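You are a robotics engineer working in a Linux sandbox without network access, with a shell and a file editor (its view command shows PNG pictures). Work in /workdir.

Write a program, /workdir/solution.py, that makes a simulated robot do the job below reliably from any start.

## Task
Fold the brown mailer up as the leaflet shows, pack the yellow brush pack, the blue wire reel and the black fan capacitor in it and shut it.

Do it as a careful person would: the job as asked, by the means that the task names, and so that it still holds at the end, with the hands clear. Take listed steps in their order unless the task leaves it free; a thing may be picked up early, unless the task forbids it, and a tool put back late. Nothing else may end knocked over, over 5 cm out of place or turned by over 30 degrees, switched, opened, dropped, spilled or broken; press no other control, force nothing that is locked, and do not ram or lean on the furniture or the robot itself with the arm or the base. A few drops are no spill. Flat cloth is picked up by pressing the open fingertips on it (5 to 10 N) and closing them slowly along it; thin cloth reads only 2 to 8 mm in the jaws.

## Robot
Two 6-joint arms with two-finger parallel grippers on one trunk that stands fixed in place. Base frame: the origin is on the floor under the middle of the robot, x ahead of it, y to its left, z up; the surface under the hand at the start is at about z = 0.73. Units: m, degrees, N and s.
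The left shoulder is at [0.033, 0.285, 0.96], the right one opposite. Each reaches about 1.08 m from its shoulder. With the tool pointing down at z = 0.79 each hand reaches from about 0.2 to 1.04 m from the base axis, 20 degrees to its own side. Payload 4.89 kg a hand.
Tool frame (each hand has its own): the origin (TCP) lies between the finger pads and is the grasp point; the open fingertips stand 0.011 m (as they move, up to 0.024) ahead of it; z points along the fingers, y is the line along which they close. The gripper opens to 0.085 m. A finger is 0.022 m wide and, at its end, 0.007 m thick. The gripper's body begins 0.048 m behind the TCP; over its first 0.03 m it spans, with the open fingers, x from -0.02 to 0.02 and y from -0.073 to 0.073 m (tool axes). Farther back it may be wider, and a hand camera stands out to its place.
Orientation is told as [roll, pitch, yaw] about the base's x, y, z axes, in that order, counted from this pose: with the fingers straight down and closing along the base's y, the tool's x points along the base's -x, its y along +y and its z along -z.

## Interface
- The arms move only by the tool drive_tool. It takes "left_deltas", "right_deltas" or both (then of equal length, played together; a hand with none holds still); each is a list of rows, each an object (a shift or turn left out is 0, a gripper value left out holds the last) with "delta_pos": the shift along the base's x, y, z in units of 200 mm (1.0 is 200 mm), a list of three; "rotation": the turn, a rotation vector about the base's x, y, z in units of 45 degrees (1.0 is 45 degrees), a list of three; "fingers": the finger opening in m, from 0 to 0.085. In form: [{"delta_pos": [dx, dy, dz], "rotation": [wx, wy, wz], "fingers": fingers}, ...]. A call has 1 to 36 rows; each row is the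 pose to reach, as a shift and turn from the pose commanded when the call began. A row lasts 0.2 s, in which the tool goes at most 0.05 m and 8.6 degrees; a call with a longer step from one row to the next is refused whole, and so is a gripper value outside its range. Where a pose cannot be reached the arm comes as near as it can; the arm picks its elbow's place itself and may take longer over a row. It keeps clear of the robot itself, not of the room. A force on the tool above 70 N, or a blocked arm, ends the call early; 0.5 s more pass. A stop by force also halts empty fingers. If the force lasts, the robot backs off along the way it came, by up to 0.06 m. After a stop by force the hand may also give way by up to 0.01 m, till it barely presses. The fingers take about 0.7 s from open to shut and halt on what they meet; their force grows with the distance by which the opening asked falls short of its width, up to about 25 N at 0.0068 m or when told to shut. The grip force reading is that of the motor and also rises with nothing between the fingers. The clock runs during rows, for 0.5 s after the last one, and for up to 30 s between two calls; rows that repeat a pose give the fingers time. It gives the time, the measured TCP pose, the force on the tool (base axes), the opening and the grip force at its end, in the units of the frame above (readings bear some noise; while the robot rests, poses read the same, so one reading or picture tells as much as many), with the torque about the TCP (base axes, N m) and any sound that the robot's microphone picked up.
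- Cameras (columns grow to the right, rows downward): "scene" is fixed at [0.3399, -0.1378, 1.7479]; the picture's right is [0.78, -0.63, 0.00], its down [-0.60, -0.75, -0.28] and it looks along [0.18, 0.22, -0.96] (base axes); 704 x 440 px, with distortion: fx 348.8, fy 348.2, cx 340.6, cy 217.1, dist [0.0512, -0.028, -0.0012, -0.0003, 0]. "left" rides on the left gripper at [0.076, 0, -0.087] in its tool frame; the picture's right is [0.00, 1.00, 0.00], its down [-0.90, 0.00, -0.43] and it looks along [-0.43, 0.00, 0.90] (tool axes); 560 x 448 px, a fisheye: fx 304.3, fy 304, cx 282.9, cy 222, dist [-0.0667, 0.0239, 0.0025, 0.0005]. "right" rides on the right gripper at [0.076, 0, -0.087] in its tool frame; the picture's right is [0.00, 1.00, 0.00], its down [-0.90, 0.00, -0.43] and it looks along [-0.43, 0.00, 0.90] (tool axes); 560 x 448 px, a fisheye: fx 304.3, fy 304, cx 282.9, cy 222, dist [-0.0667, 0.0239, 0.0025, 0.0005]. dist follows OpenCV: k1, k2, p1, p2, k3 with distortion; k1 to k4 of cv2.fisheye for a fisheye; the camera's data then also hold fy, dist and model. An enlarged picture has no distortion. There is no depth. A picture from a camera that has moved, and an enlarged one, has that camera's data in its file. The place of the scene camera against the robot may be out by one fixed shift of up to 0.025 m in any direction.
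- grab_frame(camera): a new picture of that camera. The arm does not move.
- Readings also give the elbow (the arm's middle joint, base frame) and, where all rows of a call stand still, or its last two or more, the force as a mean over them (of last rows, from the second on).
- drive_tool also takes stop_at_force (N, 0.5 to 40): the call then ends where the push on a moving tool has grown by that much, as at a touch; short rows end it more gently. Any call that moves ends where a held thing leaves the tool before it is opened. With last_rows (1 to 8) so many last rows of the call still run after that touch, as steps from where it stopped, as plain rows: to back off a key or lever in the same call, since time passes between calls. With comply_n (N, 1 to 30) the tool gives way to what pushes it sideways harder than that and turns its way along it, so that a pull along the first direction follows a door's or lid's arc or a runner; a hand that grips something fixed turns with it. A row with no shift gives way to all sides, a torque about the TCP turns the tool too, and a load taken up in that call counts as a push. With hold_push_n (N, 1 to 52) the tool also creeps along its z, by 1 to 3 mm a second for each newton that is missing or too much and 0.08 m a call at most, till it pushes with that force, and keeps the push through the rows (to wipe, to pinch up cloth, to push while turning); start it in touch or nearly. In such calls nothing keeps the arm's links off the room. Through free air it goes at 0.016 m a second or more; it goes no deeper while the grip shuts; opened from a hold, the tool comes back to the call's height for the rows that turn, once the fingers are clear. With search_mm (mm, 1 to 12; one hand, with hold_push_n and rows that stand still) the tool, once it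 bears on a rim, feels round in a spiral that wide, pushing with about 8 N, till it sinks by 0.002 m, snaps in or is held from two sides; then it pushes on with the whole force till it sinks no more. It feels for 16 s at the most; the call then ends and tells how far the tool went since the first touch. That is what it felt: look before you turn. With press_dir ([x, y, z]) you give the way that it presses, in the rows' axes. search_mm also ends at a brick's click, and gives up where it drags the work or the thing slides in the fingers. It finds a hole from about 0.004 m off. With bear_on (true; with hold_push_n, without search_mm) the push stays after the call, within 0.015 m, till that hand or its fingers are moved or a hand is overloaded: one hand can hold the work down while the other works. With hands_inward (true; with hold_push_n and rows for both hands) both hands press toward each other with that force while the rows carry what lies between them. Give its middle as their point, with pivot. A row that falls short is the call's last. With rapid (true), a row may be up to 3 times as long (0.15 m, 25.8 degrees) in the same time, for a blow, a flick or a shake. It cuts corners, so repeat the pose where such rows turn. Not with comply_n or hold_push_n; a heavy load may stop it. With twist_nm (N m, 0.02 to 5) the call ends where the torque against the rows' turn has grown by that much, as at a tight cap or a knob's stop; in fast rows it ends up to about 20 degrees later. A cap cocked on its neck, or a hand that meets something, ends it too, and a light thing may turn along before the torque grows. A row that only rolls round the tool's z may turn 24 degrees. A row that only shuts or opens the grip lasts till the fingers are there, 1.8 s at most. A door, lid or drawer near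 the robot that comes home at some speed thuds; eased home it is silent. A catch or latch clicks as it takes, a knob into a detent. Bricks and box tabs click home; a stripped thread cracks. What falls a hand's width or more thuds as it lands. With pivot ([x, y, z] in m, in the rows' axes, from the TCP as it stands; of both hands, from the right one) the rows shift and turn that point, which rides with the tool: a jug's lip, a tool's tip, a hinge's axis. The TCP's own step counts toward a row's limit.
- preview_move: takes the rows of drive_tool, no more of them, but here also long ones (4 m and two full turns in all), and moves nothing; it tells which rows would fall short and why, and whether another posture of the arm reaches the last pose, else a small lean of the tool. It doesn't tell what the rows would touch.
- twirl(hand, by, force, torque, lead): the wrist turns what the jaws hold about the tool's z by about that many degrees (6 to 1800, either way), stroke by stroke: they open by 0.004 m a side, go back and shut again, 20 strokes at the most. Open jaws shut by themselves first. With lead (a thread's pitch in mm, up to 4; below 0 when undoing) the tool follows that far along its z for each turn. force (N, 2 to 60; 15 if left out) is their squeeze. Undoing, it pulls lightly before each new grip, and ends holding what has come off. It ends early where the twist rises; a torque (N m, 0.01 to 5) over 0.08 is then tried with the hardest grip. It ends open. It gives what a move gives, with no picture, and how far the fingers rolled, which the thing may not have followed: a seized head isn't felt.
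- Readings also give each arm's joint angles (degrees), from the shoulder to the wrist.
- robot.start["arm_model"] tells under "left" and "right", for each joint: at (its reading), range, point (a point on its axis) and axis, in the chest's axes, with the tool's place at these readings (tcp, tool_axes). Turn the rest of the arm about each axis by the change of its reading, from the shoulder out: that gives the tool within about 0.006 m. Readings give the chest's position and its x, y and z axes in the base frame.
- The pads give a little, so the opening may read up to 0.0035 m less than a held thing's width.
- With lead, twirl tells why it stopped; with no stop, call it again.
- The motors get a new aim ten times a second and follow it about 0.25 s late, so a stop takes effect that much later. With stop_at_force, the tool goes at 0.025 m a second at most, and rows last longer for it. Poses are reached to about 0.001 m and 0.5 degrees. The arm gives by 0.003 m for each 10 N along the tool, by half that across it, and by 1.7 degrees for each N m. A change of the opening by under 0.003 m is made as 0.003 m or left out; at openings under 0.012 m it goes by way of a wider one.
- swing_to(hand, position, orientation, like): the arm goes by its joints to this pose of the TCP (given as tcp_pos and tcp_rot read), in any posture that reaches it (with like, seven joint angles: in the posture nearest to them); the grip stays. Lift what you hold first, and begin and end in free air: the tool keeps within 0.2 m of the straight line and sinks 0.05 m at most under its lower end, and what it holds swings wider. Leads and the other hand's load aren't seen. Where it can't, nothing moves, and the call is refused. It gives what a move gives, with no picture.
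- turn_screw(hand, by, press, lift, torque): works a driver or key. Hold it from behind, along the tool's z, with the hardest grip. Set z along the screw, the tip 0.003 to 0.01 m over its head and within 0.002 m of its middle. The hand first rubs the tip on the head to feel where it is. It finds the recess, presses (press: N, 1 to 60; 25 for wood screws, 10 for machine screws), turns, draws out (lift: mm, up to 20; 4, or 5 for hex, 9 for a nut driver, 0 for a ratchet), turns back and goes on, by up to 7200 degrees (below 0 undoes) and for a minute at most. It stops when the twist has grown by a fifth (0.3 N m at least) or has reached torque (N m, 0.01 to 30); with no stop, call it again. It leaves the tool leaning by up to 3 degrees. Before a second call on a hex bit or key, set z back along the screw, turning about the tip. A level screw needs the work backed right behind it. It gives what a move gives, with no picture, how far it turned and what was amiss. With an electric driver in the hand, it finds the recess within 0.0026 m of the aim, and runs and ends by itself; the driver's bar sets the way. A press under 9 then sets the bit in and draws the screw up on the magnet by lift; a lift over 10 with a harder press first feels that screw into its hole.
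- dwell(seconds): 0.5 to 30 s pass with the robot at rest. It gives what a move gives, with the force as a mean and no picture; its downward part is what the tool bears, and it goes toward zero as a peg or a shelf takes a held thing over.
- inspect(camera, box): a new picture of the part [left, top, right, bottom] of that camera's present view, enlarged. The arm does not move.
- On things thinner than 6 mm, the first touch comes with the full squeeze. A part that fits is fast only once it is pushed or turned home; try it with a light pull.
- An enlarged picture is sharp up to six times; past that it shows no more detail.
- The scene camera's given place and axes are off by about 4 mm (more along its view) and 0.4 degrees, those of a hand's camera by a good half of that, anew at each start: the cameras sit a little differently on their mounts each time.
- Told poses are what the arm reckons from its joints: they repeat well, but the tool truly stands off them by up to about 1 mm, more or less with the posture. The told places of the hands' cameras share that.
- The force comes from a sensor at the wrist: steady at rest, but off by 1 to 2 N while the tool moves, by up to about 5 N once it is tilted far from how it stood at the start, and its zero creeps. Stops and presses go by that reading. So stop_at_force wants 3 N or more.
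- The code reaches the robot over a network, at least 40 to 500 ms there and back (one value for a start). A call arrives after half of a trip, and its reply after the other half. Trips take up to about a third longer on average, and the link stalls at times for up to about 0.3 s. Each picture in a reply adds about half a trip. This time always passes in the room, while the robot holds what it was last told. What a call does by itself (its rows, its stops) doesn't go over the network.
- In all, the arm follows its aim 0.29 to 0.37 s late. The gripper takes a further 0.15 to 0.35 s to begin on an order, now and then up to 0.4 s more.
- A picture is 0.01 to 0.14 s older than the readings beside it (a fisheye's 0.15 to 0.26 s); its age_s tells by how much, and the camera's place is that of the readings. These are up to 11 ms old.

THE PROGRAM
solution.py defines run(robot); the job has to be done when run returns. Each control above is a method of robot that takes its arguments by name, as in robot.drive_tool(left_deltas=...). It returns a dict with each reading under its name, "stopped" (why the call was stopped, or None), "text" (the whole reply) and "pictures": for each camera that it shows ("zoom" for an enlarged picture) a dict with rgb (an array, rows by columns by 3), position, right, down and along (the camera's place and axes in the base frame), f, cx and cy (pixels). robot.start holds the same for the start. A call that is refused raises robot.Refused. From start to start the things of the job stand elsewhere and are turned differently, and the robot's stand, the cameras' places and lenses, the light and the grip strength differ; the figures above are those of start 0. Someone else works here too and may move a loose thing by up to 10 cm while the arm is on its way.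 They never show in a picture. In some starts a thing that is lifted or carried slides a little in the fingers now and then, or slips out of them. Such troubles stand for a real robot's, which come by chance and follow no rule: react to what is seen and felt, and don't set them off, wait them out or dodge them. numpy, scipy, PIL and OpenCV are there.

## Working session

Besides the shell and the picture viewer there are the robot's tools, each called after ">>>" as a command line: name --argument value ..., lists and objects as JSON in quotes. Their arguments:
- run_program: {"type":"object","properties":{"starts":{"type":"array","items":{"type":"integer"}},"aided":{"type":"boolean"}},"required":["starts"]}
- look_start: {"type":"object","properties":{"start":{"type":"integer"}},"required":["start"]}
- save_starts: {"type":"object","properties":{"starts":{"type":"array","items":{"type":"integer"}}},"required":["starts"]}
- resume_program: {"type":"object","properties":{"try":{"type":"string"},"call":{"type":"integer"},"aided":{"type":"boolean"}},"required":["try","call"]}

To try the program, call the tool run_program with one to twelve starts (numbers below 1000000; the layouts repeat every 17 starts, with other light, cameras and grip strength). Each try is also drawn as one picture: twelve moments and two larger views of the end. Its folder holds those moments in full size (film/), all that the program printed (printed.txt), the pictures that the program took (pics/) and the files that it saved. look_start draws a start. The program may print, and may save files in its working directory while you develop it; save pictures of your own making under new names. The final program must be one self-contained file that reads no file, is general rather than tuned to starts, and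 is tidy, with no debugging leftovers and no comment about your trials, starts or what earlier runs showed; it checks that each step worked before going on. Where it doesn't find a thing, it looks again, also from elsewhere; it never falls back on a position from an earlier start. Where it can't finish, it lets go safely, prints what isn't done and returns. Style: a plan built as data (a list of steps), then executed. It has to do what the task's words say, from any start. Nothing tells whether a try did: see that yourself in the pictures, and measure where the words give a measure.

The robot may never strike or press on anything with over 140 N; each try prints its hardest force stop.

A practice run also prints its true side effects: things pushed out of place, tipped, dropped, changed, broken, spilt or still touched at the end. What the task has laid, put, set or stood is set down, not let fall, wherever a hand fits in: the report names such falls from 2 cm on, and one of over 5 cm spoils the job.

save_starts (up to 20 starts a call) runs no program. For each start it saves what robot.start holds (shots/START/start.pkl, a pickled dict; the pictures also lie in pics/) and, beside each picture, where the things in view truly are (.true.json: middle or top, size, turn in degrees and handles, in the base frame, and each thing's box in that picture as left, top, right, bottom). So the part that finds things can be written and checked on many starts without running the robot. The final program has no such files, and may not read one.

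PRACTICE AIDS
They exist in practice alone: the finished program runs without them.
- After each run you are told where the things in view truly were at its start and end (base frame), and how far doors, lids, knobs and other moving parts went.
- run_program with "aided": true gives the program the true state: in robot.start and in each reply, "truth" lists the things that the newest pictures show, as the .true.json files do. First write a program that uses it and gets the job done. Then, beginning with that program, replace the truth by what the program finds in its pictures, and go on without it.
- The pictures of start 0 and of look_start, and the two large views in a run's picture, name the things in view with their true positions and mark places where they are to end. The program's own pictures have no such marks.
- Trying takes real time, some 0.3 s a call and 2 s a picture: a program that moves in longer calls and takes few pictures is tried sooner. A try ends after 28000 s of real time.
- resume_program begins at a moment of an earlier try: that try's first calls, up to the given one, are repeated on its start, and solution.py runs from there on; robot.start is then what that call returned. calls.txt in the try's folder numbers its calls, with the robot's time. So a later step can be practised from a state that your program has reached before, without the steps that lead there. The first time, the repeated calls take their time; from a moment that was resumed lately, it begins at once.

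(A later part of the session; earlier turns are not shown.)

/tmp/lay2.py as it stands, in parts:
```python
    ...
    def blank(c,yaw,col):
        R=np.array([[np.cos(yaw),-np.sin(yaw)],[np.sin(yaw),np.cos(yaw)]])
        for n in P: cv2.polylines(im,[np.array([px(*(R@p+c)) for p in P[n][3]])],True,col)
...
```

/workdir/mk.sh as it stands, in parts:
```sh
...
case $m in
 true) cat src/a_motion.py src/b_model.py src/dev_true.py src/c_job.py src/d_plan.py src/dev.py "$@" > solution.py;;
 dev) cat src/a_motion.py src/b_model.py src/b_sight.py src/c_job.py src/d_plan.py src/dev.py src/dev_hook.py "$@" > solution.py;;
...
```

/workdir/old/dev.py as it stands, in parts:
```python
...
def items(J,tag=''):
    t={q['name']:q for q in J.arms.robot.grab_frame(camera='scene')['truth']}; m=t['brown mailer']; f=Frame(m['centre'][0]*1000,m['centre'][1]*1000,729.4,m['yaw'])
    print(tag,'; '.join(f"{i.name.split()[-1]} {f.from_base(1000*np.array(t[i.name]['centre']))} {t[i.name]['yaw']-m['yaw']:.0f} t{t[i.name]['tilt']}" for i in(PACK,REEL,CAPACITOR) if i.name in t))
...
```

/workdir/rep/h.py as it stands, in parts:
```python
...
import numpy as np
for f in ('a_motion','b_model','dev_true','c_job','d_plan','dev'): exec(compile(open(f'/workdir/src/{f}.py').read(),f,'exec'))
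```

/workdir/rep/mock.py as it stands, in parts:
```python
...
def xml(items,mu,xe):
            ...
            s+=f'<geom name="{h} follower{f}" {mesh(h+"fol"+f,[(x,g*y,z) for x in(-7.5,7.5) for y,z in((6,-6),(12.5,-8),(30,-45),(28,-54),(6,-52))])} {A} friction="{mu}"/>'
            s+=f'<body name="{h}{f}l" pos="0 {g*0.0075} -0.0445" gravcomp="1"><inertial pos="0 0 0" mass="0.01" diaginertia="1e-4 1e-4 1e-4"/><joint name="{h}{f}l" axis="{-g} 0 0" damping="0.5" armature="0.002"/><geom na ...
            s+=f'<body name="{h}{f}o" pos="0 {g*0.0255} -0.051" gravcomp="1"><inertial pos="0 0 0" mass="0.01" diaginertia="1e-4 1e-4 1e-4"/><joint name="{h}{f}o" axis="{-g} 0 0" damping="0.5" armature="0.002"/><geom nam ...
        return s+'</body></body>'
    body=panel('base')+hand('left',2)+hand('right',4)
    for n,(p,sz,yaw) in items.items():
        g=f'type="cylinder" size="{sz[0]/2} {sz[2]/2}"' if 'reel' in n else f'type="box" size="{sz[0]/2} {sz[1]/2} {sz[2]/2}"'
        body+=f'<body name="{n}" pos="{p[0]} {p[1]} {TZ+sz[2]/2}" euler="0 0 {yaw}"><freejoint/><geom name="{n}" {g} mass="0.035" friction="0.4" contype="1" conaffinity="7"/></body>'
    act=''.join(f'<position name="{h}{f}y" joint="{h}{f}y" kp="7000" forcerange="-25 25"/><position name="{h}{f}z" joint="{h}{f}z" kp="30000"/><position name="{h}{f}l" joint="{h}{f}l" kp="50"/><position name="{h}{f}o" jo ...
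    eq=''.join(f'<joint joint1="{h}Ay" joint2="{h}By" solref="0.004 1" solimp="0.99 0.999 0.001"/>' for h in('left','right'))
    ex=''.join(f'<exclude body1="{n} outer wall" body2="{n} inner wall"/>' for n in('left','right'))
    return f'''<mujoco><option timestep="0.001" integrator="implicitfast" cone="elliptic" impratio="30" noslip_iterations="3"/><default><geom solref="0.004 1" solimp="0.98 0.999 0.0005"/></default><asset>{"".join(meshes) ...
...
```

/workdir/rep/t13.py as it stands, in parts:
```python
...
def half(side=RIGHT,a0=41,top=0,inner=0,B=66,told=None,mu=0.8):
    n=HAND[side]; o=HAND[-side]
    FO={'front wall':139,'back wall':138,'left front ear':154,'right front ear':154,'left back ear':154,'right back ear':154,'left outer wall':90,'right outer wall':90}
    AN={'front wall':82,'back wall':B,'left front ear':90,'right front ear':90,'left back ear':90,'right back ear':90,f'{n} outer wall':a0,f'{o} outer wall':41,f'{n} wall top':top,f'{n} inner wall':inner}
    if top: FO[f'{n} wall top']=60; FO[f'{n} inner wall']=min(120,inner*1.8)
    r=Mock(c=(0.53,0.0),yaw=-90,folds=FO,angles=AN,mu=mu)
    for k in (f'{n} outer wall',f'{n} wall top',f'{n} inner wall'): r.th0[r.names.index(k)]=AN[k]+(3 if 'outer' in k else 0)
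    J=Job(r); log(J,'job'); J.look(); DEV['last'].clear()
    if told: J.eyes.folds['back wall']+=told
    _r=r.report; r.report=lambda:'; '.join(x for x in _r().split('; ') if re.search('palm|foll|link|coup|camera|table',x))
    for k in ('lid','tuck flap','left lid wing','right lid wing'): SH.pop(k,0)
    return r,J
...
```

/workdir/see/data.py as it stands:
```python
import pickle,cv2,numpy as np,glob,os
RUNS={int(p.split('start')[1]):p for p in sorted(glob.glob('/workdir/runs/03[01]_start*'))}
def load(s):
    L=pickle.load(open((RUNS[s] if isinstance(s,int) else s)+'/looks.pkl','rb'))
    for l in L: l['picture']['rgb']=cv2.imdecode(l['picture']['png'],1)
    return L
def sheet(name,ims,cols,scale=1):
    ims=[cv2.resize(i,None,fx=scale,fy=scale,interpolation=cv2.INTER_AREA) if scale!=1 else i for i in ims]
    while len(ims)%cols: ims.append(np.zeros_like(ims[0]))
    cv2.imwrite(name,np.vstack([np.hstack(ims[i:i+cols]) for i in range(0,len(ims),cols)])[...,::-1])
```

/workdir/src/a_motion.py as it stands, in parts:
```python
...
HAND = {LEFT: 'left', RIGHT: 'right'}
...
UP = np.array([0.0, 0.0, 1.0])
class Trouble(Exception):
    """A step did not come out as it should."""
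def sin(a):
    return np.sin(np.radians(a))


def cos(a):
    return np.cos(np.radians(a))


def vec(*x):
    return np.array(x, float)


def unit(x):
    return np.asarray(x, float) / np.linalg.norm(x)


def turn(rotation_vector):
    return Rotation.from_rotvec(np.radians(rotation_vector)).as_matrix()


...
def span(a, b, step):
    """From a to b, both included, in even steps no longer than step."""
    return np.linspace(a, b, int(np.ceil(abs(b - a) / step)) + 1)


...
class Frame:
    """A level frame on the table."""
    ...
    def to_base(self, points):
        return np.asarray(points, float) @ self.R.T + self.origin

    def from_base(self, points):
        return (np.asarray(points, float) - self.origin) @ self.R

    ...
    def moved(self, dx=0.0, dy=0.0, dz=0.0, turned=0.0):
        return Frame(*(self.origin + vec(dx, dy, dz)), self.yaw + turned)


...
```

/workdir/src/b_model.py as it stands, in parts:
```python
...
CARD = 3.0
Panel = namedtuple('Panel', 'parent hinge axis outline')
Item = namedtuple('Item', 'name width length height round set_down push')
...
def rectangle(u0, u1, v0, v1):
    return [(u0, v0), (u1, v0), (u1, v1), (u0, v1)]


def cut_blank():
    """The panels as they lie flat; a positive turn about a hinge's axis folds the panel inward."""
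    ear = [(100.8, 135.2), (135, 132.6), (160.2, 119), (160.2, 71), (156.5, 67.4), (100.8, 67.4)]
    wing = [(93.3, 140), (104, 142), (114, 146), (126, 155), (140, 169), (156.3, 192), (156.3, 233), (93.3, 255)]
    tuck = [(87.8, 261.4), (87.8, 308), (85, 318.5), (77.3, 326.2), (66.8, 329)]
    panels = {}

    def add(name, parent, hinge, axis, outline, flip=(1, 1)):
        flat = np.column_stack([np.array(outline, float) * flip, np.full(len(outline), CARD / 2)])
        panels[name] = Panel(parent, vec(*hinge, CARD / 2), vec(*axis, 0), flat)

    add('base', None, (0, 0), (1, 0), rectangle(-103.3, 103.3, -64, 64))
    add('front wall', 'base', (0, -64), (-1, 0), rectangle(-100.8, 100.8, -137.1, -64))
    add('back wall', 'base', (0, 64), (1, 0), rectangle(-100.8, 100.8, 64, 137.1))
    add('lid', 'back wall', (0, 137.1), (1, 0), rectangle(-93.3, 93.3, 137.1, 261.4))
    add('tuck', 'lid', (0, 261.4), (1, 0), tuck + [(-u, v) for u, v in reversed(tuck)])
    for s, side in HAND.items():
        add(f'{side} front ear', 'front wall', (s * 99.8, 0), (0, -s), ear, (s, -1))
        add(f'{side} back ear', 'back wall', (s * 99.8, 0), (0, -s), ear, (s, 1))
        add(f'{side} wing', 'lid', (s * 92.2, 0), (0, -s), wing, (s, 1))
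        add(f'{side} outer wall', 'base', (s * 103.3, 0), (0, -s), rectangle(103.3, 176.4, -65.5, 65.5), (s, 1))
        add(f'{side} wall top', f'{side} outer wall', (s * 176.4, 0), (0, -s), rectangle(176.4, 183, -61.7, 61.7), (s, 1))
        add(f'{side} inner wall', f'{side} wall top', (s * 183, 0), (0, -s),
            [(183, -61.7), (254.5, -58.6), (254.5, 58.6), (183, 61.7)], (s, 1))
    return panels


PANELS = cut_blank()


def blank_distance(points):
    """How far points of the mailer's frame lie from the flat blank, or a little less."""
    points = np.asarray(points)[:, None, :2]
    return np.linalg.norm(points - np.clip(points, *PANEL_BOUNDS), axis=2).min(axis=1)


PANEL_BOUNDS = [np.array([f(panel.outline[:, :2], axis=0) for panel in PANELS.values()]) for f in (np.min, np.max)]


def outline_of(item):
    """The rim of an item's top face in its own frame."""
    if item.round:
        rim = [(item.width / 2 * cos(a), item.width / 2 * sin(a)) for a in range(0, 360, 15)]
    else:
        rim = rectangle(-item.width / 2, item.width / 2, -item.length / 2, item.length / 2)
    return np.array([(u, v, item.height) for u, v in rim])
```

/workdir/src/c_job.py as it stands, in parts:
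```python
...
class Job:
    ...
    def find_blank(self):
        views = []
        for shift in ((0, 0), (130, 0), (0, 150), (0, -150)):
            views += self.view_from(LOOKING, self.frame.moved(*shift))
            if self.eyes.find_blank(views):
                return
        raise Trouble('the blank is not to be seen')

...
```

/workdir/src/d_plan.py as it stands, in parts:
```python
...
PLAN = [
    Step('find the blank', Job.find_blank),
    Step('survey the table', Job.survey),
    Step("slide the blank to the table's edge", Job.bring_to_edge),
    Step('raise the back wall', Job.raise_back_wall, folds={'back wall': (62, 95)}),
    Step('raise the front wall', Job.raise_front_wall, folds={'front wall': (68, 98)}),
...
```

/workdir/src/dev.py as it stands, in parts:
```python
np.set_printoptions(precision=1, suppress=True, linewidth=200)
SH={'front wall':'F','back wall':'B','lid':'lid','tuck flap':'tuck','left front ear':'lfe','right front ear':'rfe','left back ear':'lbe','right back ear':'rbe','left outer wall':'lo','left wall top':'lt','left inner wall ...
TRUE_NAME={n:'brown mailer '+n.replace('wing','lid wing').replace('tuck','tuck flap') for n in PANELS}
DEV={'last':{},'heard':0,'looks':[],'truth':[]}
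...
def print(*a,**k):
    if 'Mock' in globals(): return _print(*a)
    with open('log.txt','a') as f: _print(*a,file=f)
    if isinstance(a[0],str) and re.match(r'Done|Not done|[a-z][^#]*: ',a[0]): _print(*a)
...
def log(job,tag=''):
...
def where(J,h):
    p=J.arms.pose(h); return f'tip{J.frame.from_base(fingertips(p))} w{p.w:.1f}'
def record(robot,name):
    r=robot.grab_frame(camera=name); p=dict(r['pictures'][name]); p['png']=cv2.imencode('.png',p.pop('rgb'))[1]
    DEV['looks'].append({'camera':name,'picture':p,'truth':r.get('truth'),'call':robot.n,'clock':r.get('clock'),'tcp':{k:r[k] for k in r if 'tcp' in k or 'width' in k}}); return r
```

View /workdir/m1.png

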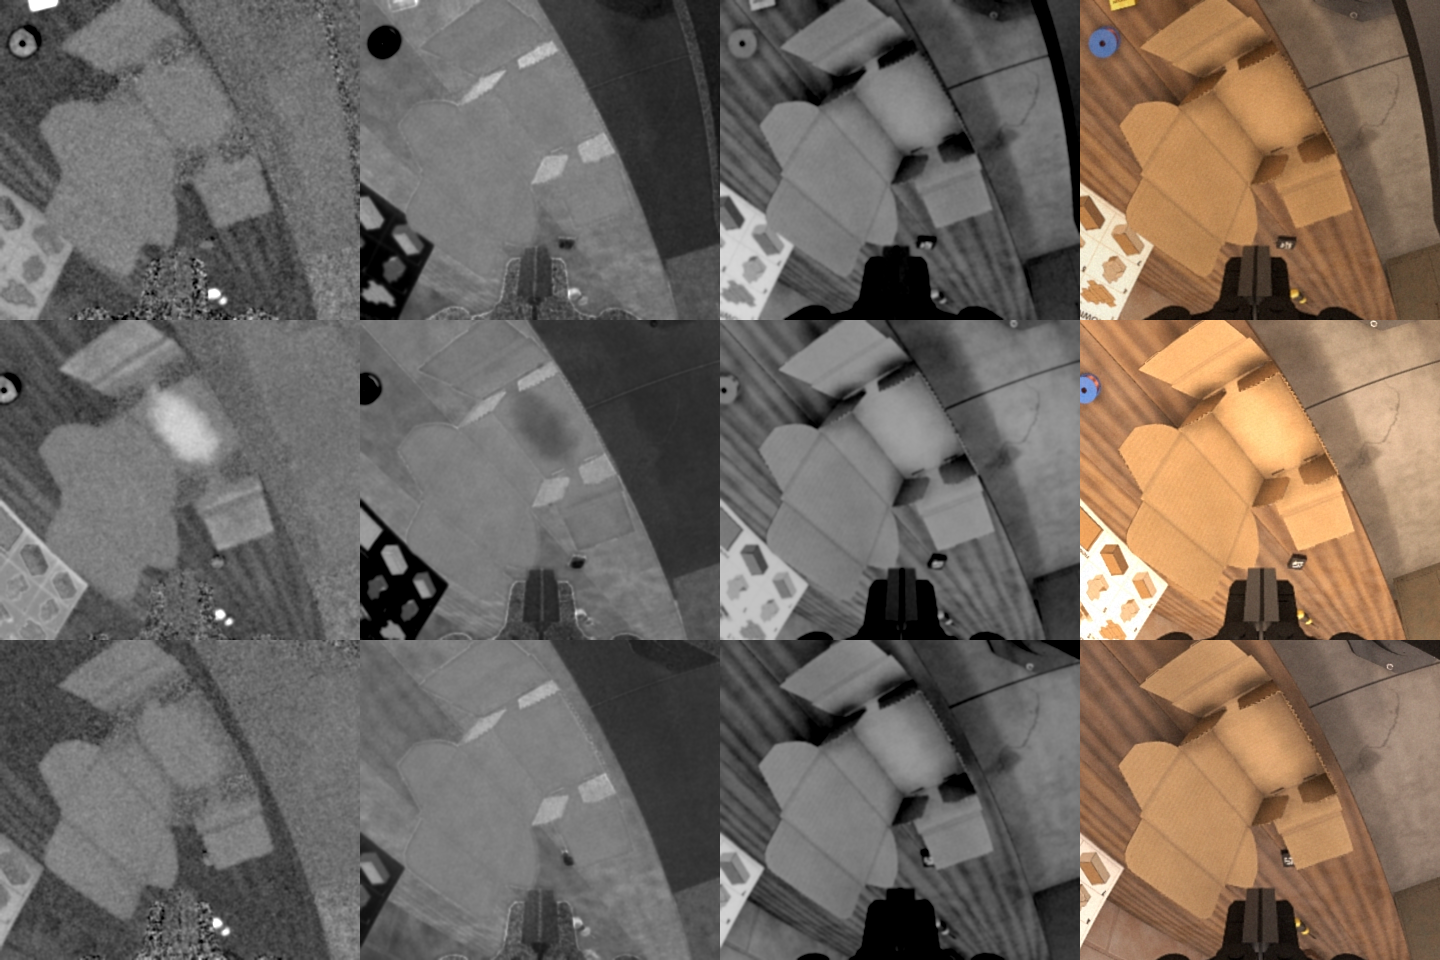

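```bash
cd /workdir && python3 - <<'EOF'
p='src/b_model.py'; s=open(p).read()
a=s.index("def cut_blank"); b=s.index("def outline_of")
s=s[:a]+'''def cut_blank():
    """The panels as they lie flat; a positive turn about a hinge's axis folds the panel inward."""
    notch = [(11 * cos(a), -137.1 + 11 * sin(a)) for a in range(0, 181, 45)]
    ear = [(100.8, 135.2), (135, 132.6), (160.2, 119), (160.2, 71), (156.5, 67.4), (100.8, 67.4)]
    wing = [(93.3, 140), (104, 142), (114, 146), (126, 155), (140, 169), (156.3, 192), (156.3, 233), (93.3, 255)]
    tuck = [(87.8, 261.4), (87.8, 308), (85, 318.5), (77.3, 326.2), (66.8, 329)]
    inner = [(183, 61.7), (254.5, 58.6), (254.5, 46), (257.7, 46), (257.7, 22), (254.5, 22)]
    panels = {}

    def add(name, parent, hinge, axis, outline, flip=(1, 1), crease=None):
        flat = np.column_stack([np.array(outline, float) * flip, np.full(len(outline), CARD / 2)])
        panels[name] = Panel(parent, crease or name, vec(*hinge, CARD / 2), vec(*axis, 0), flat)

    add('base', None, (0, 0), (0, 0), rectangle(-103.3, 103.3, -64, 64))
    add('front wall', 'base', (0, -64), (-1, 0), [(-100.8, -137.1), (-100.8, -64), (100.8, -64), (100.8, -137.1)] + notch)
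    add('back wall', 'base', (0, 64), (1, 0), rectangle(-100.8, 100.8, 64, 137.1))
    add('lid', 'back wall', (0, 137.1), (1, 0), rectangle(-93.3, 93.3, 137.1, 261.4))
    add('tuck', 'lid', (0, 261.4), (1, 0), tuck + [(-u, v) for u, v in reversed(tuck)])
    for s, side in HAND.items():
        add(f'{side} front ear', 'front wall', (s * 99.8, 0), (0, -s), ear, (s, -1))
        add(f'{side} back ear', 'back wall', (s * 99.8, 0), (0, -s), ear, (s, 1))
        add(f'{side} wing', 'lid', (s * 92.2, 0), (0, -s), wing, (s, 1))
        add(f'{side} outer wall', 'base', (s * 103.3, 0), (0, -s), rectangle(103.3, 176.4, -65.5, 65.5), (s, 1))
        add(f'{side} wall top', f'{side} outer wall', (s * 176.4, 0), (0, -s), rectangle(176.4, 183, -61.7, 61.7), (s, 1),
            crease=f'{side} inner wall')
        add(f'{side} inner wall', f'{side} wall top', (s * 183, 0), (0, -s), inner + [(u, -v) for u, v in reversed(inner)], (s, 1))
    return panels


PANELS = cut_blank()
CREASES = [name for name, panel in PANELS.items() if panel.parent and panel.crease == name]
PANEL_BOUNDS = [np.array([f(panel.outline[:, :2], axis=0) for panel in PANELS.values()]) for f in (np.min, np.max)]
CHART_CORNER = vec(-262, -142)


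def chart_blank():
    """A map of the flat blank, a cell to the mm: the number of the panel there, or -1."""
    chart = np.full((476, 525), -1, np.int32)
    for number, panel in enumerate(PANELS.values()):
        cv2.fillPoly(chart, [np.int32(16 * (panel.outline[:, :2] - CHART_CORNER))], number, shift=4)
    return chart


def dot_rims():
    """Points along all panels' rims: the panel's number, the point, the way out of the panel."""
    dots = []
    for number, panel in enumerate(PANELS.values()):
        corners, following = panel.outline, np.roll(panel.outline, -1, axis=0)
        sense = np.sign(np.cross(corners, following)[:, 2].sum())
        for a, b in zip(corners, following):
            count = int(np.linalg.norm(b - a) / 5.5)
            dots += [(number, a + (b - a) * (k + 0.5) / count, sense * np.cross(unit(b - a), UP)) for k in range(count)]
    return [np.array(column) for column in zip(*dots)]


CHART = chart_blank()
RIM_PANEL, RIM_POINT, RIM_OUT = dot_rims()
NO_CARD, INNER_FACE, OUTER_FACE = range(3)


class Mailer:
    """The mailer in the room: its frame, and the angles that its creases are folded to."""

    def __init__(self, frame, folds):
        self.frame, self.folds = frame, folds
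        places = {None: (frame.R, frame.origin)}
        hinges = turn([panel.axis * folds.get(panel.crease, 0.0) for panel in PANELS.values()])
        for (name, panel), R in zip(PANELS.items(), hinges):
            parent_R, parent_t = places[panel.parent]
            places[name] = parent_R @ R, parent_t + parent_R @ (panel.hinge - R @ panel.hinge)
        self.R, self.t = (np.array([places[name][k] for name in PANELS]) for k in (0, 1))

    def place(self, panels, points):
        """Where points of the flat blank are, given the numbers of their panels."""
        return np.einsum('nij,nj->ni', self.R[panels], points) + self.t[panels]

    def hit(self, eye, rays):
        """For each ray, the number of the first panel that it meets, and which face of it."""
        eyes, ways = np.einsum('pi,pij->pj', eye - self.t, self.R), rays @ self.R
        depth = (CARD / 2 - eyes[:, 2:]) / (ways[..., 2] + 1e-9)
        cells = eyes[:, None, :2] + depth[..., None] * ways[..., :2] - CHART_CORNER + 0.5
        u, v = np.moveaxis(np.clip(cells, 0, vec(*CHART.shape[::-1]) - 1).astype(int), -1, 0)
        depth[(CHART[v, u] != np.arange(len(PANELS))[:, None]) | (depth <= 0)] = np.inf
        panel, missed = depth.argmin(axis=0), np.isinf(depth.min(axis=0))
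        face = np.where(eyes[panel, 2] > CARD / 2, INNER_FACE, OUTER_FACE)
        return np.where(missed, -1, panel), np.where(missed, NO_CARD, face)


def blank_distance(points):
    """How far points of the mailer's frame lie from the flat blank, or a little less."""
    points = np.asarray(points)[:, None, :2]
    return np.linalg.norm(points - np.clip(points, *PANEL_BOUNDS), axis=2).min(axis=1)


'''+s[b:]
s=s.replace("'parent hinge axis outline'","'parent crease hinge axis outline'")
open(p,'w').write(s)
EOF
cat > src/b_sight.py <<'EOF'


# ---------------------------------------------------------------------------------------------
# Sight. Colours are logarithmic: hue tells card from wood, warmth tells both from the floor and
# the card's outer face from its inner one, and neither changes in the shade.
# ---------------------------------------------------------------------------------------------

HUE, WARMTH, BRIGHTNESS = range(3)
COLOUR_STEP = vec(0.025, 0.12, 0.25)        # a plain difference in each of the three
OUTER_TINT = vec(-0.02, 0.22, -0.5)         # the outer face against the inner one


class View:
    """A picture of a hand's fisheye camera."""

    def __init__(self, name, picture, opening):
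        self.name, self.dist = name, np.asarray(picture['dist'], float)
        self.focal, self.centre = vec(picture['f'], picture['fy']), vec(picture['cx'], picture['cy'])
        self.told = 1000 * vec(*picture['position']), np.array([picture[axis] for axis in ('right', 'down', 'along')], float)
        self.eye, self.axes = self.told
        rgb = cv2.GaussianBlur(picture['rgb'].astype(np.float32), (0, 0), 0.9)
        red, green, blue = np.moveaxis(np.log(rgb + 8), -1, 0)
        burnt_out = np.clip((rgb[..., 0] - 246) / 6, 0, 1)
        red = red + burnt_out * np.maximum(0, green + 0.68 * (green - blue) - red)
        self.colour = np.dstack([green - 0.6 * red - 0.4 * blue, red - blue, (red + green + blue) / 3])
        rows, columns = np.indices(red.shape)
        aside = np.abs(columns - self.centre[0])
        above_fingers = rows - self.centre[1] < np.where(aside < 48 + 2 * opening, 18, 80 - opening)
        self.usable = (above_fingers & (np.hypot(aside, rows - self.centre[1]) < 305)).astype(np.float32)
        self.likeness = None

    def mount(self, error):
        """Corrects the camera's place by a shift and a turn in its own axes."""
        eye, axes = self.told
        self.eye, self.axes = eye + error[:3] @ axes, turn(error[3:]) @ axes

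    def know_card(self, card):
        """Rates each pixel from 0 to 1 as either face of card, given the inner face's colour."""
        off = (self.colour - card) / COLOUR_STEP
        outward = OUTER_TINT / COLOUR_STEP
        share = np.clip(off[..., WARMTH] / outward[WARMTH], 0, 1.6)
        hue, warmth = (off[..., k] - share * outward[k] for k in (HUE, WARMTH))
        is_card = 1 / (1 + (np.hypot(np.where(hue > 0, hue / 2, hue), warmth / 1.3)) ** 4)
        is_outer = np.clip(0.5 + 2 * (share - 0.5), 0, 1)
        self.likeness = np.dstack([1 - is_card, is_card * (1 - is_outer), is_card * is_outer]).astype(np.float32)

    def _bent(self, angle):
        return angle * np.polyval([*self.dist[::-1], 1.0], angle ** 2)

    def pixels(self, points):
        local = (points - self.eye) @ self.axes.T
        radius = np.linalg.norm(local[..., :2], axis=-1, keepdims=True) + 1e-9
        return self.centre + self.focal * local[..., :2] * self._bent(np.arctan2(radius, local[..., 2:])) / radius

    def rays(self, pixels):
        flat = (pixels - self.centre) / self.focal
        radius = np.linalg.norm(flat, axis=-1, keepdims=True) + 1e-9
        angles = np.linspace(0, 1.5, 200)
        angle = np.interp(radius, self._bent(angles), angles)
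        return np.concatenate([flat * np.sin(angle) / radius, np.cos(angle)], axis=-1) @ self.axes

    def on_level(self, pixels, z):
        rays = self.rays(pixels)
        return self.eye + rays * (z - self.eye[2]) / np.minimum(rays[..., 2:], -1e-3)


def read(image, pixels):
    """An image's values at an array of pixel positions; zero outside of it."""
    grid = np.float32(pixels).reshape(len(pixels), -1, 2)
    return cv2.remap(image, grid, None, cv2.INTER_LINEAR).reshape(pixels.shape[:-1] + image.shape[2:])


Borders = namedtuple('Borders', 'panels points out found expected')


def find_borders(view, mailer, reach):
    """Follows the model's rims where they border on another colour, and finds that border in
    the picture, up to reach pixels away."""
    def seen(points):
        return view.pixels(mailer.place(RIM_PANEL, points))

    middle = seen(RIM_POINT)
    along = seen(RIM_POINT + np.cross(UP, RIM_OUT)) - middle
    out = along[:, ::-1] * (1, -1) / (np.linalg.norm(along, axis=1, keepdims=True) + 1e-9)
    outward, upward = (np.sum((seen(RIM_POINT + way) - middle) * out, axis=1, keepdims=True) for way in (RIM_OUT, UP))
    out *= np.sign(outward)
    points = RIM_POINT + np.sign(outward * upward) * CARD / 2 * UP
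    rim = seen(points)
    panel, face = mailer.hit(view.eye, view.rays(middle - 2.5 * out))
    beyond = mailer.hit(view.eye, view.rays(rim + 3 * out))[1]
    keep = (panel == RIM_PANEL) & (face != beyond) & (read(view.usable, rim[:, None] + [[-4], [4]] * out[:, None]).min(axis=1) > 0.9)
    if not keep.any():
        return Borders(RIM_PANEL[:0], points[:0], out[:0], rim[:0], 0)
    rim, out, face = rim[keep], out[keep], face[keep]
    offsets = np.arange(-reach - 3, reach + 4.0)
    across = rim[:, None] + offsets[:, None] * out[:, None]
    alike = read(view.likeness, across)[np.arange(len(rim)), :, face]
    drop = cv2.filter2D(alike, -1, np.float32([[1, 1, 1, 0, -1, -1, -1]]) / 3) * read(view.usable, across)
    best = 3 + (drop * np.exp(-(offsets / (1.5 * reach)) ** 2))[:, 3:-3].argmax(axis=1)
    change = np.sum(np.gradient(read(view.colour, across) / COLOUR_STEP, axis=1) ** 2, axis=2)
    weight = change * (np.abs(offsets - offsets[best, None]) < 2.5) + 1e-9
    found = rim + (weight @ offsets / weight.sum(axis=1))[:, None] * out
    clear = drop[np.arange(len(rim)), best] > 0.4
    return Borders(RIM_PANEL[keep][clear], points[keep][clear], out[clear], found[clear], len(rim))


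def refine(views, build, leeway, reaches):
    """Moves a model's rims onto the pictures' borders; build makes the model for given changes.

    Gives the changes, and the share of the expected borders that the model then lies on."""
    def misses(changes):
        mailer = build(changes)
        return np.concatenate([np.sum((view.pixels(mailer.place(b.panels, b.points)) - b.found) * b.out, axis=1)
                               for view, b in zip(views, borders)])

    changes = np.zeros(len(leeway))
    for reach in reaches:
        mailer = build(changes)
        borders = [find_borders(view, mailer, reach) for view in views]
        miss = misses(changes)
        slopes = np.array([(misses(changes + 0.05 * way) - miss) / 0.05 for way in np.eye(len(leeway))])
        step = np.zeros(len(leeway))
        for scale in reach * vec(0.6, 0.4, 0.3, 0.25, 0.25):
            weighted = slopes * 0.3 / (1 + ((miss + step @ slopes) / scale) ** 2) ** 2
            step = -np.linalg.solve(weighted @ slopes.T + np.diag(leeway ** -2.0), weighted @ miss + changes * leeway ** -2.0)
        changes = changes + step
    return changes, np.sum(np.abs(misses(changes)) < 1.6) / max(100, sum(b.expected for b in borders))


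def best_place(views, ratings, mailer, reach, swing):
    """Of the shifts and turns of the model within reach, the one that covers the most card."""
    v, u = np.mgrid[10:CHART.shape[0]:22, 10:CHART.shape[1]:22].reshape(2, -1)
    panels = CHART[v, u]
    flat = np.column_stack([np.column_stack([u, v]) + CHART_CORNER, np.full(len(u), CARD / 2)])
    frame, points = mailer.frame, mailer.frame.from_base(mailer.place(panels[panels >= 0], flat[panels >= 0]))
    for pitch, pace in (24, 10), (7, 3):
        shifts = np.array([(x, y, 0) for x in span(-reach, reach, pitch) for y in span(-reach, reach, pitch)])
        turns = span(-swing, swing, pace)
        cover = np.array([sum(read(rating, view.pixels(frame.moved(turned=turned).to_base(points) + shifts[:, None])).sum(axis=1)
                              for view, rating in zip(views, ratings)) for turned in turns])
        k, n = np.unravel_index(cover.argmax(), cover.shape)
        frame, reach, swing = frame.moved(*shifts[n], turns[k]), pitch, pace
    return frame


def best_angle(views, mailer, crease):
    """Of all the angles of a crease, the one at which the model's faces have the right colours."""
    grid = np.mgrid[2:560:3, 2:320:3].reshape(2, -1).T
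    angles = mailer.folds[crease] + np.arange(-180, 181, 4.0)
    angles = angles[(angles > -12) & (angles < (100 if 'inner' in crease else 135))]
    models = [Mailer(mailer.frame, {**mailer.folds, crease: angle}) for angle in angles]
    rims = np.array([model.place(RIM_PANEL, RIM_POINT) for model in models])
    swept = rims[:, np.ptp(rims, axis=0).any(axis=1)].reshape(-1, 3)
    merit = -0.1 * np.abs(angles - mailer.folds[crease])
    for view in views:
        area = np.zeros(view.usable.shape, np.uint8)
        cv2.fillConvexPoly(area, cv2.convexHull(np.int32(view.pixels(swept))), 1)
        pixels = grid[(area * view.usable)[grid[:, 1], grid[:, 0]] > 0]
        alike, rays = view.likeness[pixels[:, 1], pixels[:, 0]], view.rays(pixels)
        merit += [alike[np.arange(len(pixels)), model.hit(view.eye, rays)[1]].sum() for model in models]
    return angles[merit.argmax()]


class Eyes:
    """Keeps track of the mailer, the table's edge and the things to be packed."""

    def __init__(self, robot):
        self.robot = robot
        self.frame, self.folds = Frame(580, 0, 730, -90), dict.fromkeys(CREASES, 0.0)
        self.mounts = {name: np.zeros(6) for name in HAND.values()}
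        self.card, self.spots = {}, {}

    @property
    def mailer(self):
        return Mailer(self.frame, self.folds)

    def view(self, name):
        reply = self.robot.grab_frame(camera=name)
        view = View(name, reply['pictures'][name], 1000 * reply[f'{name}_gripper_width'])
        view.mount(self.mounts[name])
        if name in self.card:
            view.know_card(self.card[name])
        return view

    def fit(self, views, reaches=(14, 9, 5, 3, 3), leeway=8.0):
        """Refines the frame and the folds; gives how well they then agree with the pictures."""
        def build(changes):
            folds = {crease: self.folds[crease] + change for crease, change in zip(CREASES, changes[3:])}
            return Mailer(self.frame.moved(*changes[:2], turned=changes[2]), folds)

        changes, agreement = refine(views, build, vec(20, 20, 8, *[leeway] * len(CREASES)), reaches)
        mailer = build(changes)
        self.frame, self.folds = mailer.frame, mailer.folds
        return agreement

    def learn_card(self, views):
        """Takes the card's colour, as each camera renders it, from the flat blank."""
        inward = self.frame.to_base(RIM_POINT - 15 * RIM_OUT)
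        for name in HAND.values():
            samples = []
            for view in (view for view in views if view.name == name):
                pixels = view.pixels(inward)
                samples += list(read(view.colour, pixels)[read(view.usable, pixels) > 0.9])
            if len(samples) < 100:
                return False
            self.card[name] = np.median(samples, axis=0)
        for view in views:
            view.know_card(self.card[view.name])
        return True

    def find_blank(self, views):
        ratings = []
        for view in views:
            hue, warmth = view.colour[..., HUE], view.colour[..., WARMTH]
            brown = (warmth > np.quantile(warmth[view.usable > 0], 0.85) - 0.2) & (view.usable > 0)
            wood, card = np.quantile(hue[brown], (0.15, 0.85))
            ratings.append(np.float32(np.clip(2 * (hue - wood) / (card - wood) - 1, -1, 1) * brown - 1.0 * ~brown) * view.usable)
        before = self.frame
        self.frame = best_place(views, ratings, self.mailer, 260, 180)
        self.frame = Frame(*self.frame.origin, (self.frame.yaw + 270) % 360 - 270)
        if self.learn_card(views) and self.fit(views, leeway=0.1) > 0.5:
            return True
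        self.frame = before
        return False

    def calibrate(self, views, z):
        """Finds how the cameras truly sit on the hands, from the blank seen from several sides."""
        def build(changes):
            for view in views:
                view.mount(changes[3:9] if view.name == 'left' else changes[9:])
            return Mailer(frame.moved(*changes[:2], turned=changes[2]), {})

        self.frame = Frame(*self.frame.origin[:2], z, self.frame.yaw)
        if not (self.follow(views[-2:]) and self.learn_card(views)):
            raise Trouble('the blank is not to be seen')
        frame = self.frame
        changes, agreement = refine(views, build, vec(20, 20, 8, *[2.5, 2.5, 2.5, 0.3, 0.3, 0.3] * 2), (8, 5, 3, 3))
        self.frame, self.folds = build(changes).frame, dict.fromkeys(CREASES, 0.0)
        self.mounts = {'left': changes[3:9], 'right': changes[9:]}
        self.agreement = agreement

    def follow(self, views, moved={}):
        """Finds the mailer near where it was; moved gives the creases just worked, with limits."""
        before = self.frame, self.folds
        start = {**self.folds, **{crease: np.mean(limits) for crease, limits in moved.items()}}
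        self.folds = dict(start)
        self.fit(views, (14, 9, 5))
        for crease in moved:
            self.folds[crease] = best_angle(views, self.mailer, crease)
        self.agreement = self.fit(views, (9, 5, 3, 3))
        return self.agreement > 0.3
EOF
cat > see/ev.py <<'EOF'
import sys,time; sys.path.insert(0,'/workdir/see')
from data import *
for f in ('a_motion','b_model','b_sight','c_job','d_plan'): exec(compile(open(f'/workdir/src/{f}.py').read(),f,'exec'))
np.set_printoptions(precision=1,suppress=True,linewidth=200)
SH={'front wall':'F','back wall':'B','lid':'lid','tuck':'tuck','left front ear':'lfe','right front ear':'rfe','left back ear':'lbe','right back ear':'rbe','left outer wall':'lo','left inner wall':'li','right outer wall':'ro','right inner wall':'ri','left wing':'lw','right wing':'rw'}
TN={n:'brown mailer '+n.replace('wing','lid wing').replace('tuck','tuck flap') for n in PANELS}
class Play:
    def __init__(s,L): s.L=L; s.i=0
    def grab_frame(s,camera):
        l=s.L[s.i]; return {'pictures':{camera:l['picture']},**l['tcp']}
def views_of(E,L,idx):
    out=[]
    for i in idx: E.robot.i=i; out.append(E.view(L[i]['camera']))
    return out
def truth_of(L,idx):
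    t={}
    for i in idx: t.update({x['name']:x for x in L[i]['truth'] or []})
    return t
def errors(E,t):
    m=t.get('brown mailer'); e={}
    if m: e['x'],e['y']=E.frame.origin[:2]-1000*np.array(m['centre'][:2]); e['yaw']=E.frame.yaw-m['yaw']
    for c in CREASES:
        if TN[c] in t:
            v=t[TN[c]]['now']
            if 'inner' in c:
                k=TN[c].replace('inner wall','wall top')
                if k not in t: continue
                v=(v+t[k]['now'])/2
            e[SH[c]]=E.folds[c]-v
    return e
def draw(view,mailer,rgb,crop=(0,320,60,500),z=2):
    im=cv2.resize(rgb,None,fx=z,fy=z,interpolation=cv2.INTER_CUBIC); b=find_borders(view,mailer,3)
    P=view.pixels(mailer.place(RIM_PANEL,RIM_POINT)); vis=mailer.hit(view.eye,view.rays(view.pixels(mailer.place(RIM_PANEL,RIM_POINT-2*RIM_OUT))))[0]==RIM_PANEL
    for p in P[vis]: cv2.circle(im,tuple(np.int32(((p+.5)*z-.5)*16)),12,(0,0,255),-1,cv2.LINE_AA,4)
    for p in b.found: cv2.circle(im,tuple(np.int32(((p+.5)*z-.5)*16)),14,(0,255,0),-1,cv2.LINE_AA,4)
    return im[crop[0]*z:crop[1]*z,crop[2]*z:crop[3]*z]
def begin(s):
    L=load(s); E=Eyes(Play(L)); ok=E.find_blank(views_of(E,L,[0,1])); e0=errors(E,truth_of(L,[0,1]))
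    V=views_of(E,L,range(4,10)); E.calibrate(V,729.3); return L,E,V,ok,e0
EOF
cd see; python3 - <<'EOF'
from ev import *
for s in range(17):
    t0=time.time(); L,E,V,ok,e0=begin(s); e=errors(E,truth_of(L,range(4,10)))
    print(s,ok,np.array([e0[k] for k in('x','y','yaw')]),'cal',np.array([e[k] for k in('x','y','yaw')]),'%.2f'%E.agreement,E.mounts['left']*[1,1,1,10,10,10],E.mounts['right']*[1,1,1,10,10,10],'%.1fs'%(time.time()-t0))
EOF
```

```text
Traceback (most recent call last):
  File "<stdin>", line 3, in <module>
  File "/workdir/see/ev.py", line 38, in begin
    L=load(s); E=Eyes(Play(L)); ok=E.find_blank(views_of(E,L,[0,1])); e0=errors(E,truth_of(L,[0,1]))
                                                ~~~~~~~~^^^^^^^^^^^
  File "/workdir/see/ev.py", line 13, in views_of
    for i in idx: E.robot.i=i; out.append(E.view(L[i]['camera']))
                                          ~~~~~~^^^^^^^^^^^^^^^^
  File "b_sight", line 179, in view
KeyError: 'left_gripper_width'
```

```bash
cd /workdir && python3 - <<'EOF'
p='src/b_sight.py'; s=open(p).read()
s=s.replace("""    def view(self, name):
        reply = self.robot.grab_frame(camera=name)
        view = View(name, reply['pictures'][name], 1000 * reply[f'{name}_gripper_width'])
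""","""    def view(self, name, opening=0.0):
        view = View(name, self.robot.grab_frame(camera=name)['pictures'][name], opening)
""")
open(p,'w').write(s)
EOF
cd see; cat > e1.py <<'EOF'
from ev import *
for s in range(17):
    t0=time.time(); L,E,V,ok,e0=begin(s); e=errors(E,truth_of(L,range(4,10)))
    print(s,ok,np.array([e0[k] for k in('x','y','yaw')]),'cal',np.array([e[k] for k in('x','y','yaw')]),'%.2f'%E.agreement,E.mounts['left']*[1,1,1,10,10,10],E.mounts['right']*[1,1,1,10,10,10],'%.1fs'%(time.time()-t0))
EOF
python3 e1.py
```

```text
0 True [-1.3 -0.9 -0. ] cal [-0.3 -0.2 -0.3] 0.97 [-0.4 -1.3  5.4 -0.9  0.2 -1. ] [-0.6 -0.7  6.1 -0.6  1.9 -1.6] 1.6s
1 True [-1.7  0.9 -0.1] cal [-0.  -0.3 -0.3] 0.98 [-0.1  0.7  0.8  1.8 -0.1 -1.9] [ 0.  -1.2  1.2 -0.1 -0.3 -0.3] 1.5s
2 True [ 1.3 -2.8  0.1] cal [-0.4  0.3  0.1] 0.92 [ 0.9 -2.8  5.5 -2.4 -0.9 -0.6] [ 3.2  1.6 -2.8  1.2  1.  -1.6] 1.4s
3 True [-0.4 -1.9  0.3] cal [0.8 0.1 0.3] 0.91 [ 0.5 -0.6 -2.7 -1.6  0.4 -1.3] [ 0.  -0.   3.7  0.7  0.6  0.7] 1.3s
4 True [-0.5  0.9  0.2] cal [0.3 0.6 0.2] 0.97 [ 1.8  0.1  2.1  0.3 -0.6  1.5] [-0.1 -0.7  3.  -0.8 -0.3 -1.1] 1.4s
5 True [-3.8  1.   0.1] cal [ 0.6  0.8 -0.1] 0.99 [ 1.8  1.2  2.1  0.4 -1.3 -3. ] [-0.5  1.1 -2.   2.1  0.5 -0.9] 1.5s
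6 True [-0.  -1.7  0.2] cal [-0.2 -0.5  0.2] 0.96 [-2.  -1.4  2.1 -1.8 -3.2  0.5] [ 1.2 -0.2  3.  -0.4  1.7 -2.8] 1.5s
7 True [ 1.5 -3.7  0.1] cal [0.4 0.8 0.2] 0.97 [ 1.9 -1.8  3.8  0.2 -0.1 -0.1] [ 2.5  1.4  4.   0.4 -0.6 -0.1] 1.4s
8 True [-2.6 -2.3  0.1] cal [0.4 1.  0.3] 0.98 [ 2.  -1.6  4.1  3.3  0.9 -1.9] [-0.2  1.2  2.   2.5  0.3  1.9] 1.5s
9 True [ 0.8 -0.3 -0.1] cal [ 0.5  0.6 -0.2] 0.97 [-1.6 -0.4  1.5  0.5 -1.4 -1.4] [-0.2  0.1  3.5  0.3 -1.7 -2.2] 1.4s
10 True [-2.3 -0.9 -0.1] cal [-0.1  0.4  0.2] 0.96 [ 0.6 -2.3  0.5  1.3 -2.6  0.7] [ 2.  -2.1 -1.7 -0.7 -0.6  2.5] 1.5s
11 True [ 4.2 -0.9  0.2] cal [-0.4  0.7  0.2] 0.93 [ 3.1  0.9  1.4 -0.  -3.  -0.1] [ 3.8 -0.   2.9 -1.6 -0.6 -0.5] 1.4s
12 True [-0.6 -1.   0.1] cal [-1.4  0.6  0.1] 0.97 [-0.5 -0.6 -2.   2.1 -1.1  0.3] [ 3.9  0.9  3.5 -0.9  1.  -1.8] 1.4s
13 True [ 0.4 -2.2 -0.6] cal [-0.5  1.  -0.3] 0.96 [ 1.2 -0.2  4.8  1.9  0.7 -1.6] [ 1.9 -0.5  0.8  2.2 -0.9  2.4] 1.4s
14 True [ 5.2 -0.5  0.3] cal [ 1.  -0.6  0.3] 0.98 [-1.4 -1.   0.6 -1.7  1.7  1.7] [-1.1 -1.6  3.9  0.4  1.4 -1.9] 1.4s
15 True [ 1.3 -4.1  0.4] cal [-0.1 -0.4 -0.1] 0.94 [-0.6 -0.2 -0.5 -0.8 -0.3  1.8] [ 0.5  1.7 -0.1  0.8  0.3 -4.3] 1.4s
16 True [ 2.1 -1.3 -0. ] cal [-0.2  0.3  0. ] 0.98 [ 3.4  2.4 -2.5 -0.9 -1.   1.8] [ 1.6 -2.   2.4 -0.1 -2.5  1.2] 1.4s
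```

```bash
cd /workdir/see; cat > e2.py <<'EOF'
from ev import *
import multiprocessing as mp
cv2.setNumThreads(1)
def one(s):
    L,E,V,ok,e0=begin(s); out=[]; plan={p.title.upper():p for p in PLAN}; k=2; ims={}
    for i in range(10,len(L)-1,2):
        tag=L[i+1].get('tag',''); t=truth_of(L,[i,i+1]); moved={}
        if k==2 and not tag.startswith('RAISE'):
            m=t['brown mailer']; E.frame=Frame(m['centre'][0]*1000-8,m['centre'][1]*1000+3,729.3,m['yaw']-4); tag='drag'
            if L[i+1].get('tag','').startswith('SLIDE'): k=3
        else:
            if k>10: break
            moved=PLAN[k].folds; moved={c:v for c,v in moved.items() if c in CREASES}; tag=PLAN[k].title; k+=1
        V=views_of(E,L,[i,i+1]); t0=time.time(); E.follow(V,moved); out.append((tag,errors(E,t),E.agreement,time.time()-t0))
        if s in SHOW: ims[tag]=[draw(v,E.mailer,L[j]['picture']['rgb']) for v,j in zip(V,(i,i+1))]
        if k==10: break
    return out,ims
SHOW=(14,)
if __name__=='__main__':
    R=mp.Pool(2).map(one,range(17)); T={}
    for s,(o,_) in enumerate(R):
        for tag,e,a,dt in o: T.setdefault(tag,[]).append((s,e,a,dt))
    for tag,rows in T.items():
        keys=[k for k in ['x','y','yaw',*SH.values()] if any(k in r[1] for r in rows)]
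        print(tag,'agree %.2f..%.2f'%(min(r[2] for r in rows),max(r[2] for r in rows)),'%.1fs'%max(r[3] for r in rows))
        print('    ',' '.join('%s %.1f..%.1f'%(k,min(v),max(v)) for k in keys for v in [[r[1][k] for r in rows if k in r[1]]] if max(map(abs,v))>1.5 or k in('x','y','yaw')))
    ims=R[SHOW[0]][1]; sheet('/workdir/m1.png',ims['raise the front wall']+ims['raise the right outer wall'],2)
EOF
OMP_NUM_THREADS=1 python3 e2.py
```

```text
drag agree 0.84..0.99 0.1s
     x -1.7..0.9 y -1.3..1.6 yaw -0.7..0.6 F -6.8..2.4 lfe -1.8..5.9 rfe -3.2..4.9 lbe -1.7..2.0 lo -1.8..5.3 li -5.1..2.0 ro -0.9..2.7 ri -2.6..0.5
raise the back wall agree 0.82..0.98 0.3s
     x -1.6..0.7 y -1.3..1.5 yaw -0.5..0.5 tuck -3.7..0.5 lfe -1.6..3.0 rfe -1.8..2.8 lbe -1.7..0.4 rbe -1.6..1.7 lo -1.2..3.3 ro -0.4..3.1 lw -4.4..-0.6 rw -4.1..0.0
raise the front wall agree 0.70..0.91 0.1s
     x -6.1..0.7 y -1.1..1.4 yaw -0.9..0.5 F -2.1..2.5 lid -1.8..4.5 tuck -3.1..1.1 lfe -0.5..3.9 rfe -0.8..1.8 lbe -2.7..1.1 rbe -4.5..0.3 lo -2.5..13.1 ro -2.6..22.2 lw -3.2..1.5 rw -5.8..0.2
turn in the right ears agree 0.74..0.90 0.1s
     x -2.0..1.3 y -0.9..1.7 yaw -0.6..0.2 F -1.5..3.5 lid -2.3..0.9 tuck -3.2..1.6 lfe -0.6..11.3 rfe -2.7..2.6 lbe -2.0..1.1 rbe -2.1..-0.2 lo -6.0..3.0 ro -0.7..7.9 lw -2.7..0.5 rw -4.9..-0.3
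turn in the left ears agree 0.75..0.88 0.1s
     x -2.4..0.9 y -1.1..1.3 yaw -0.5..0.6 lid -1.9..1.3 tuck -4.0..1.7 lfe -2.5..2.7 rfe -2.4..2.6 lbe -2.6..-0.2 rbe -1.9..0.0 lo -0.4..4.0 ro 0.1..5.3 lw -4.5..0.0 rw -3.6..-0.4
raise the left outer wall agree 0.75..0.85 0.1s
     x -2.7..0.7 y -1.5..1.1 yaw -0.5..0.5 tuck -5.3..2.3 lfe -1.9..2.1 rfe -1.5..1.7 lbe -3.0..-1.0 rbe -2.4..-0.3 lo -0.2..5.6 li -4.5..0.9 lw -4.1..-0.1 rw -4.0..0.0
raise the right outer wall agree 0.71..0.84 0.2s
     x -2.1..0.4 y -1.1..1.3 yaw -0.1..0.4 lid -1.4..1.6 tuck -4.7..1.8 lfe -1.7..2.0 rfe -1.4..3.0 lbe -2.8..-1.5 rbe -1.6..-0.8 li -4.5..0.8 ri -3.2..0.9 lw -3.9..0.9 rw -3.1..0.8
roll down the right inner wall agree 0.03..0.75 0.1s
     x -6.3..142.4 y -90.1..83.4 yaw -62.0..2.9 F -3.9..6.7 B -19.4..-12.4 lid -3.7..13.8 tuck -4.4..7.4 lfe -0.8..3.6 rfe -3.0..12.3 lbe -3.1..14.6 rbe -3.6..-0.5 li -7.3..1.8 ro 2.7..32.7 ri -17.2..62.9 lw -5.3..5.2 rw -23.3..1.3
```

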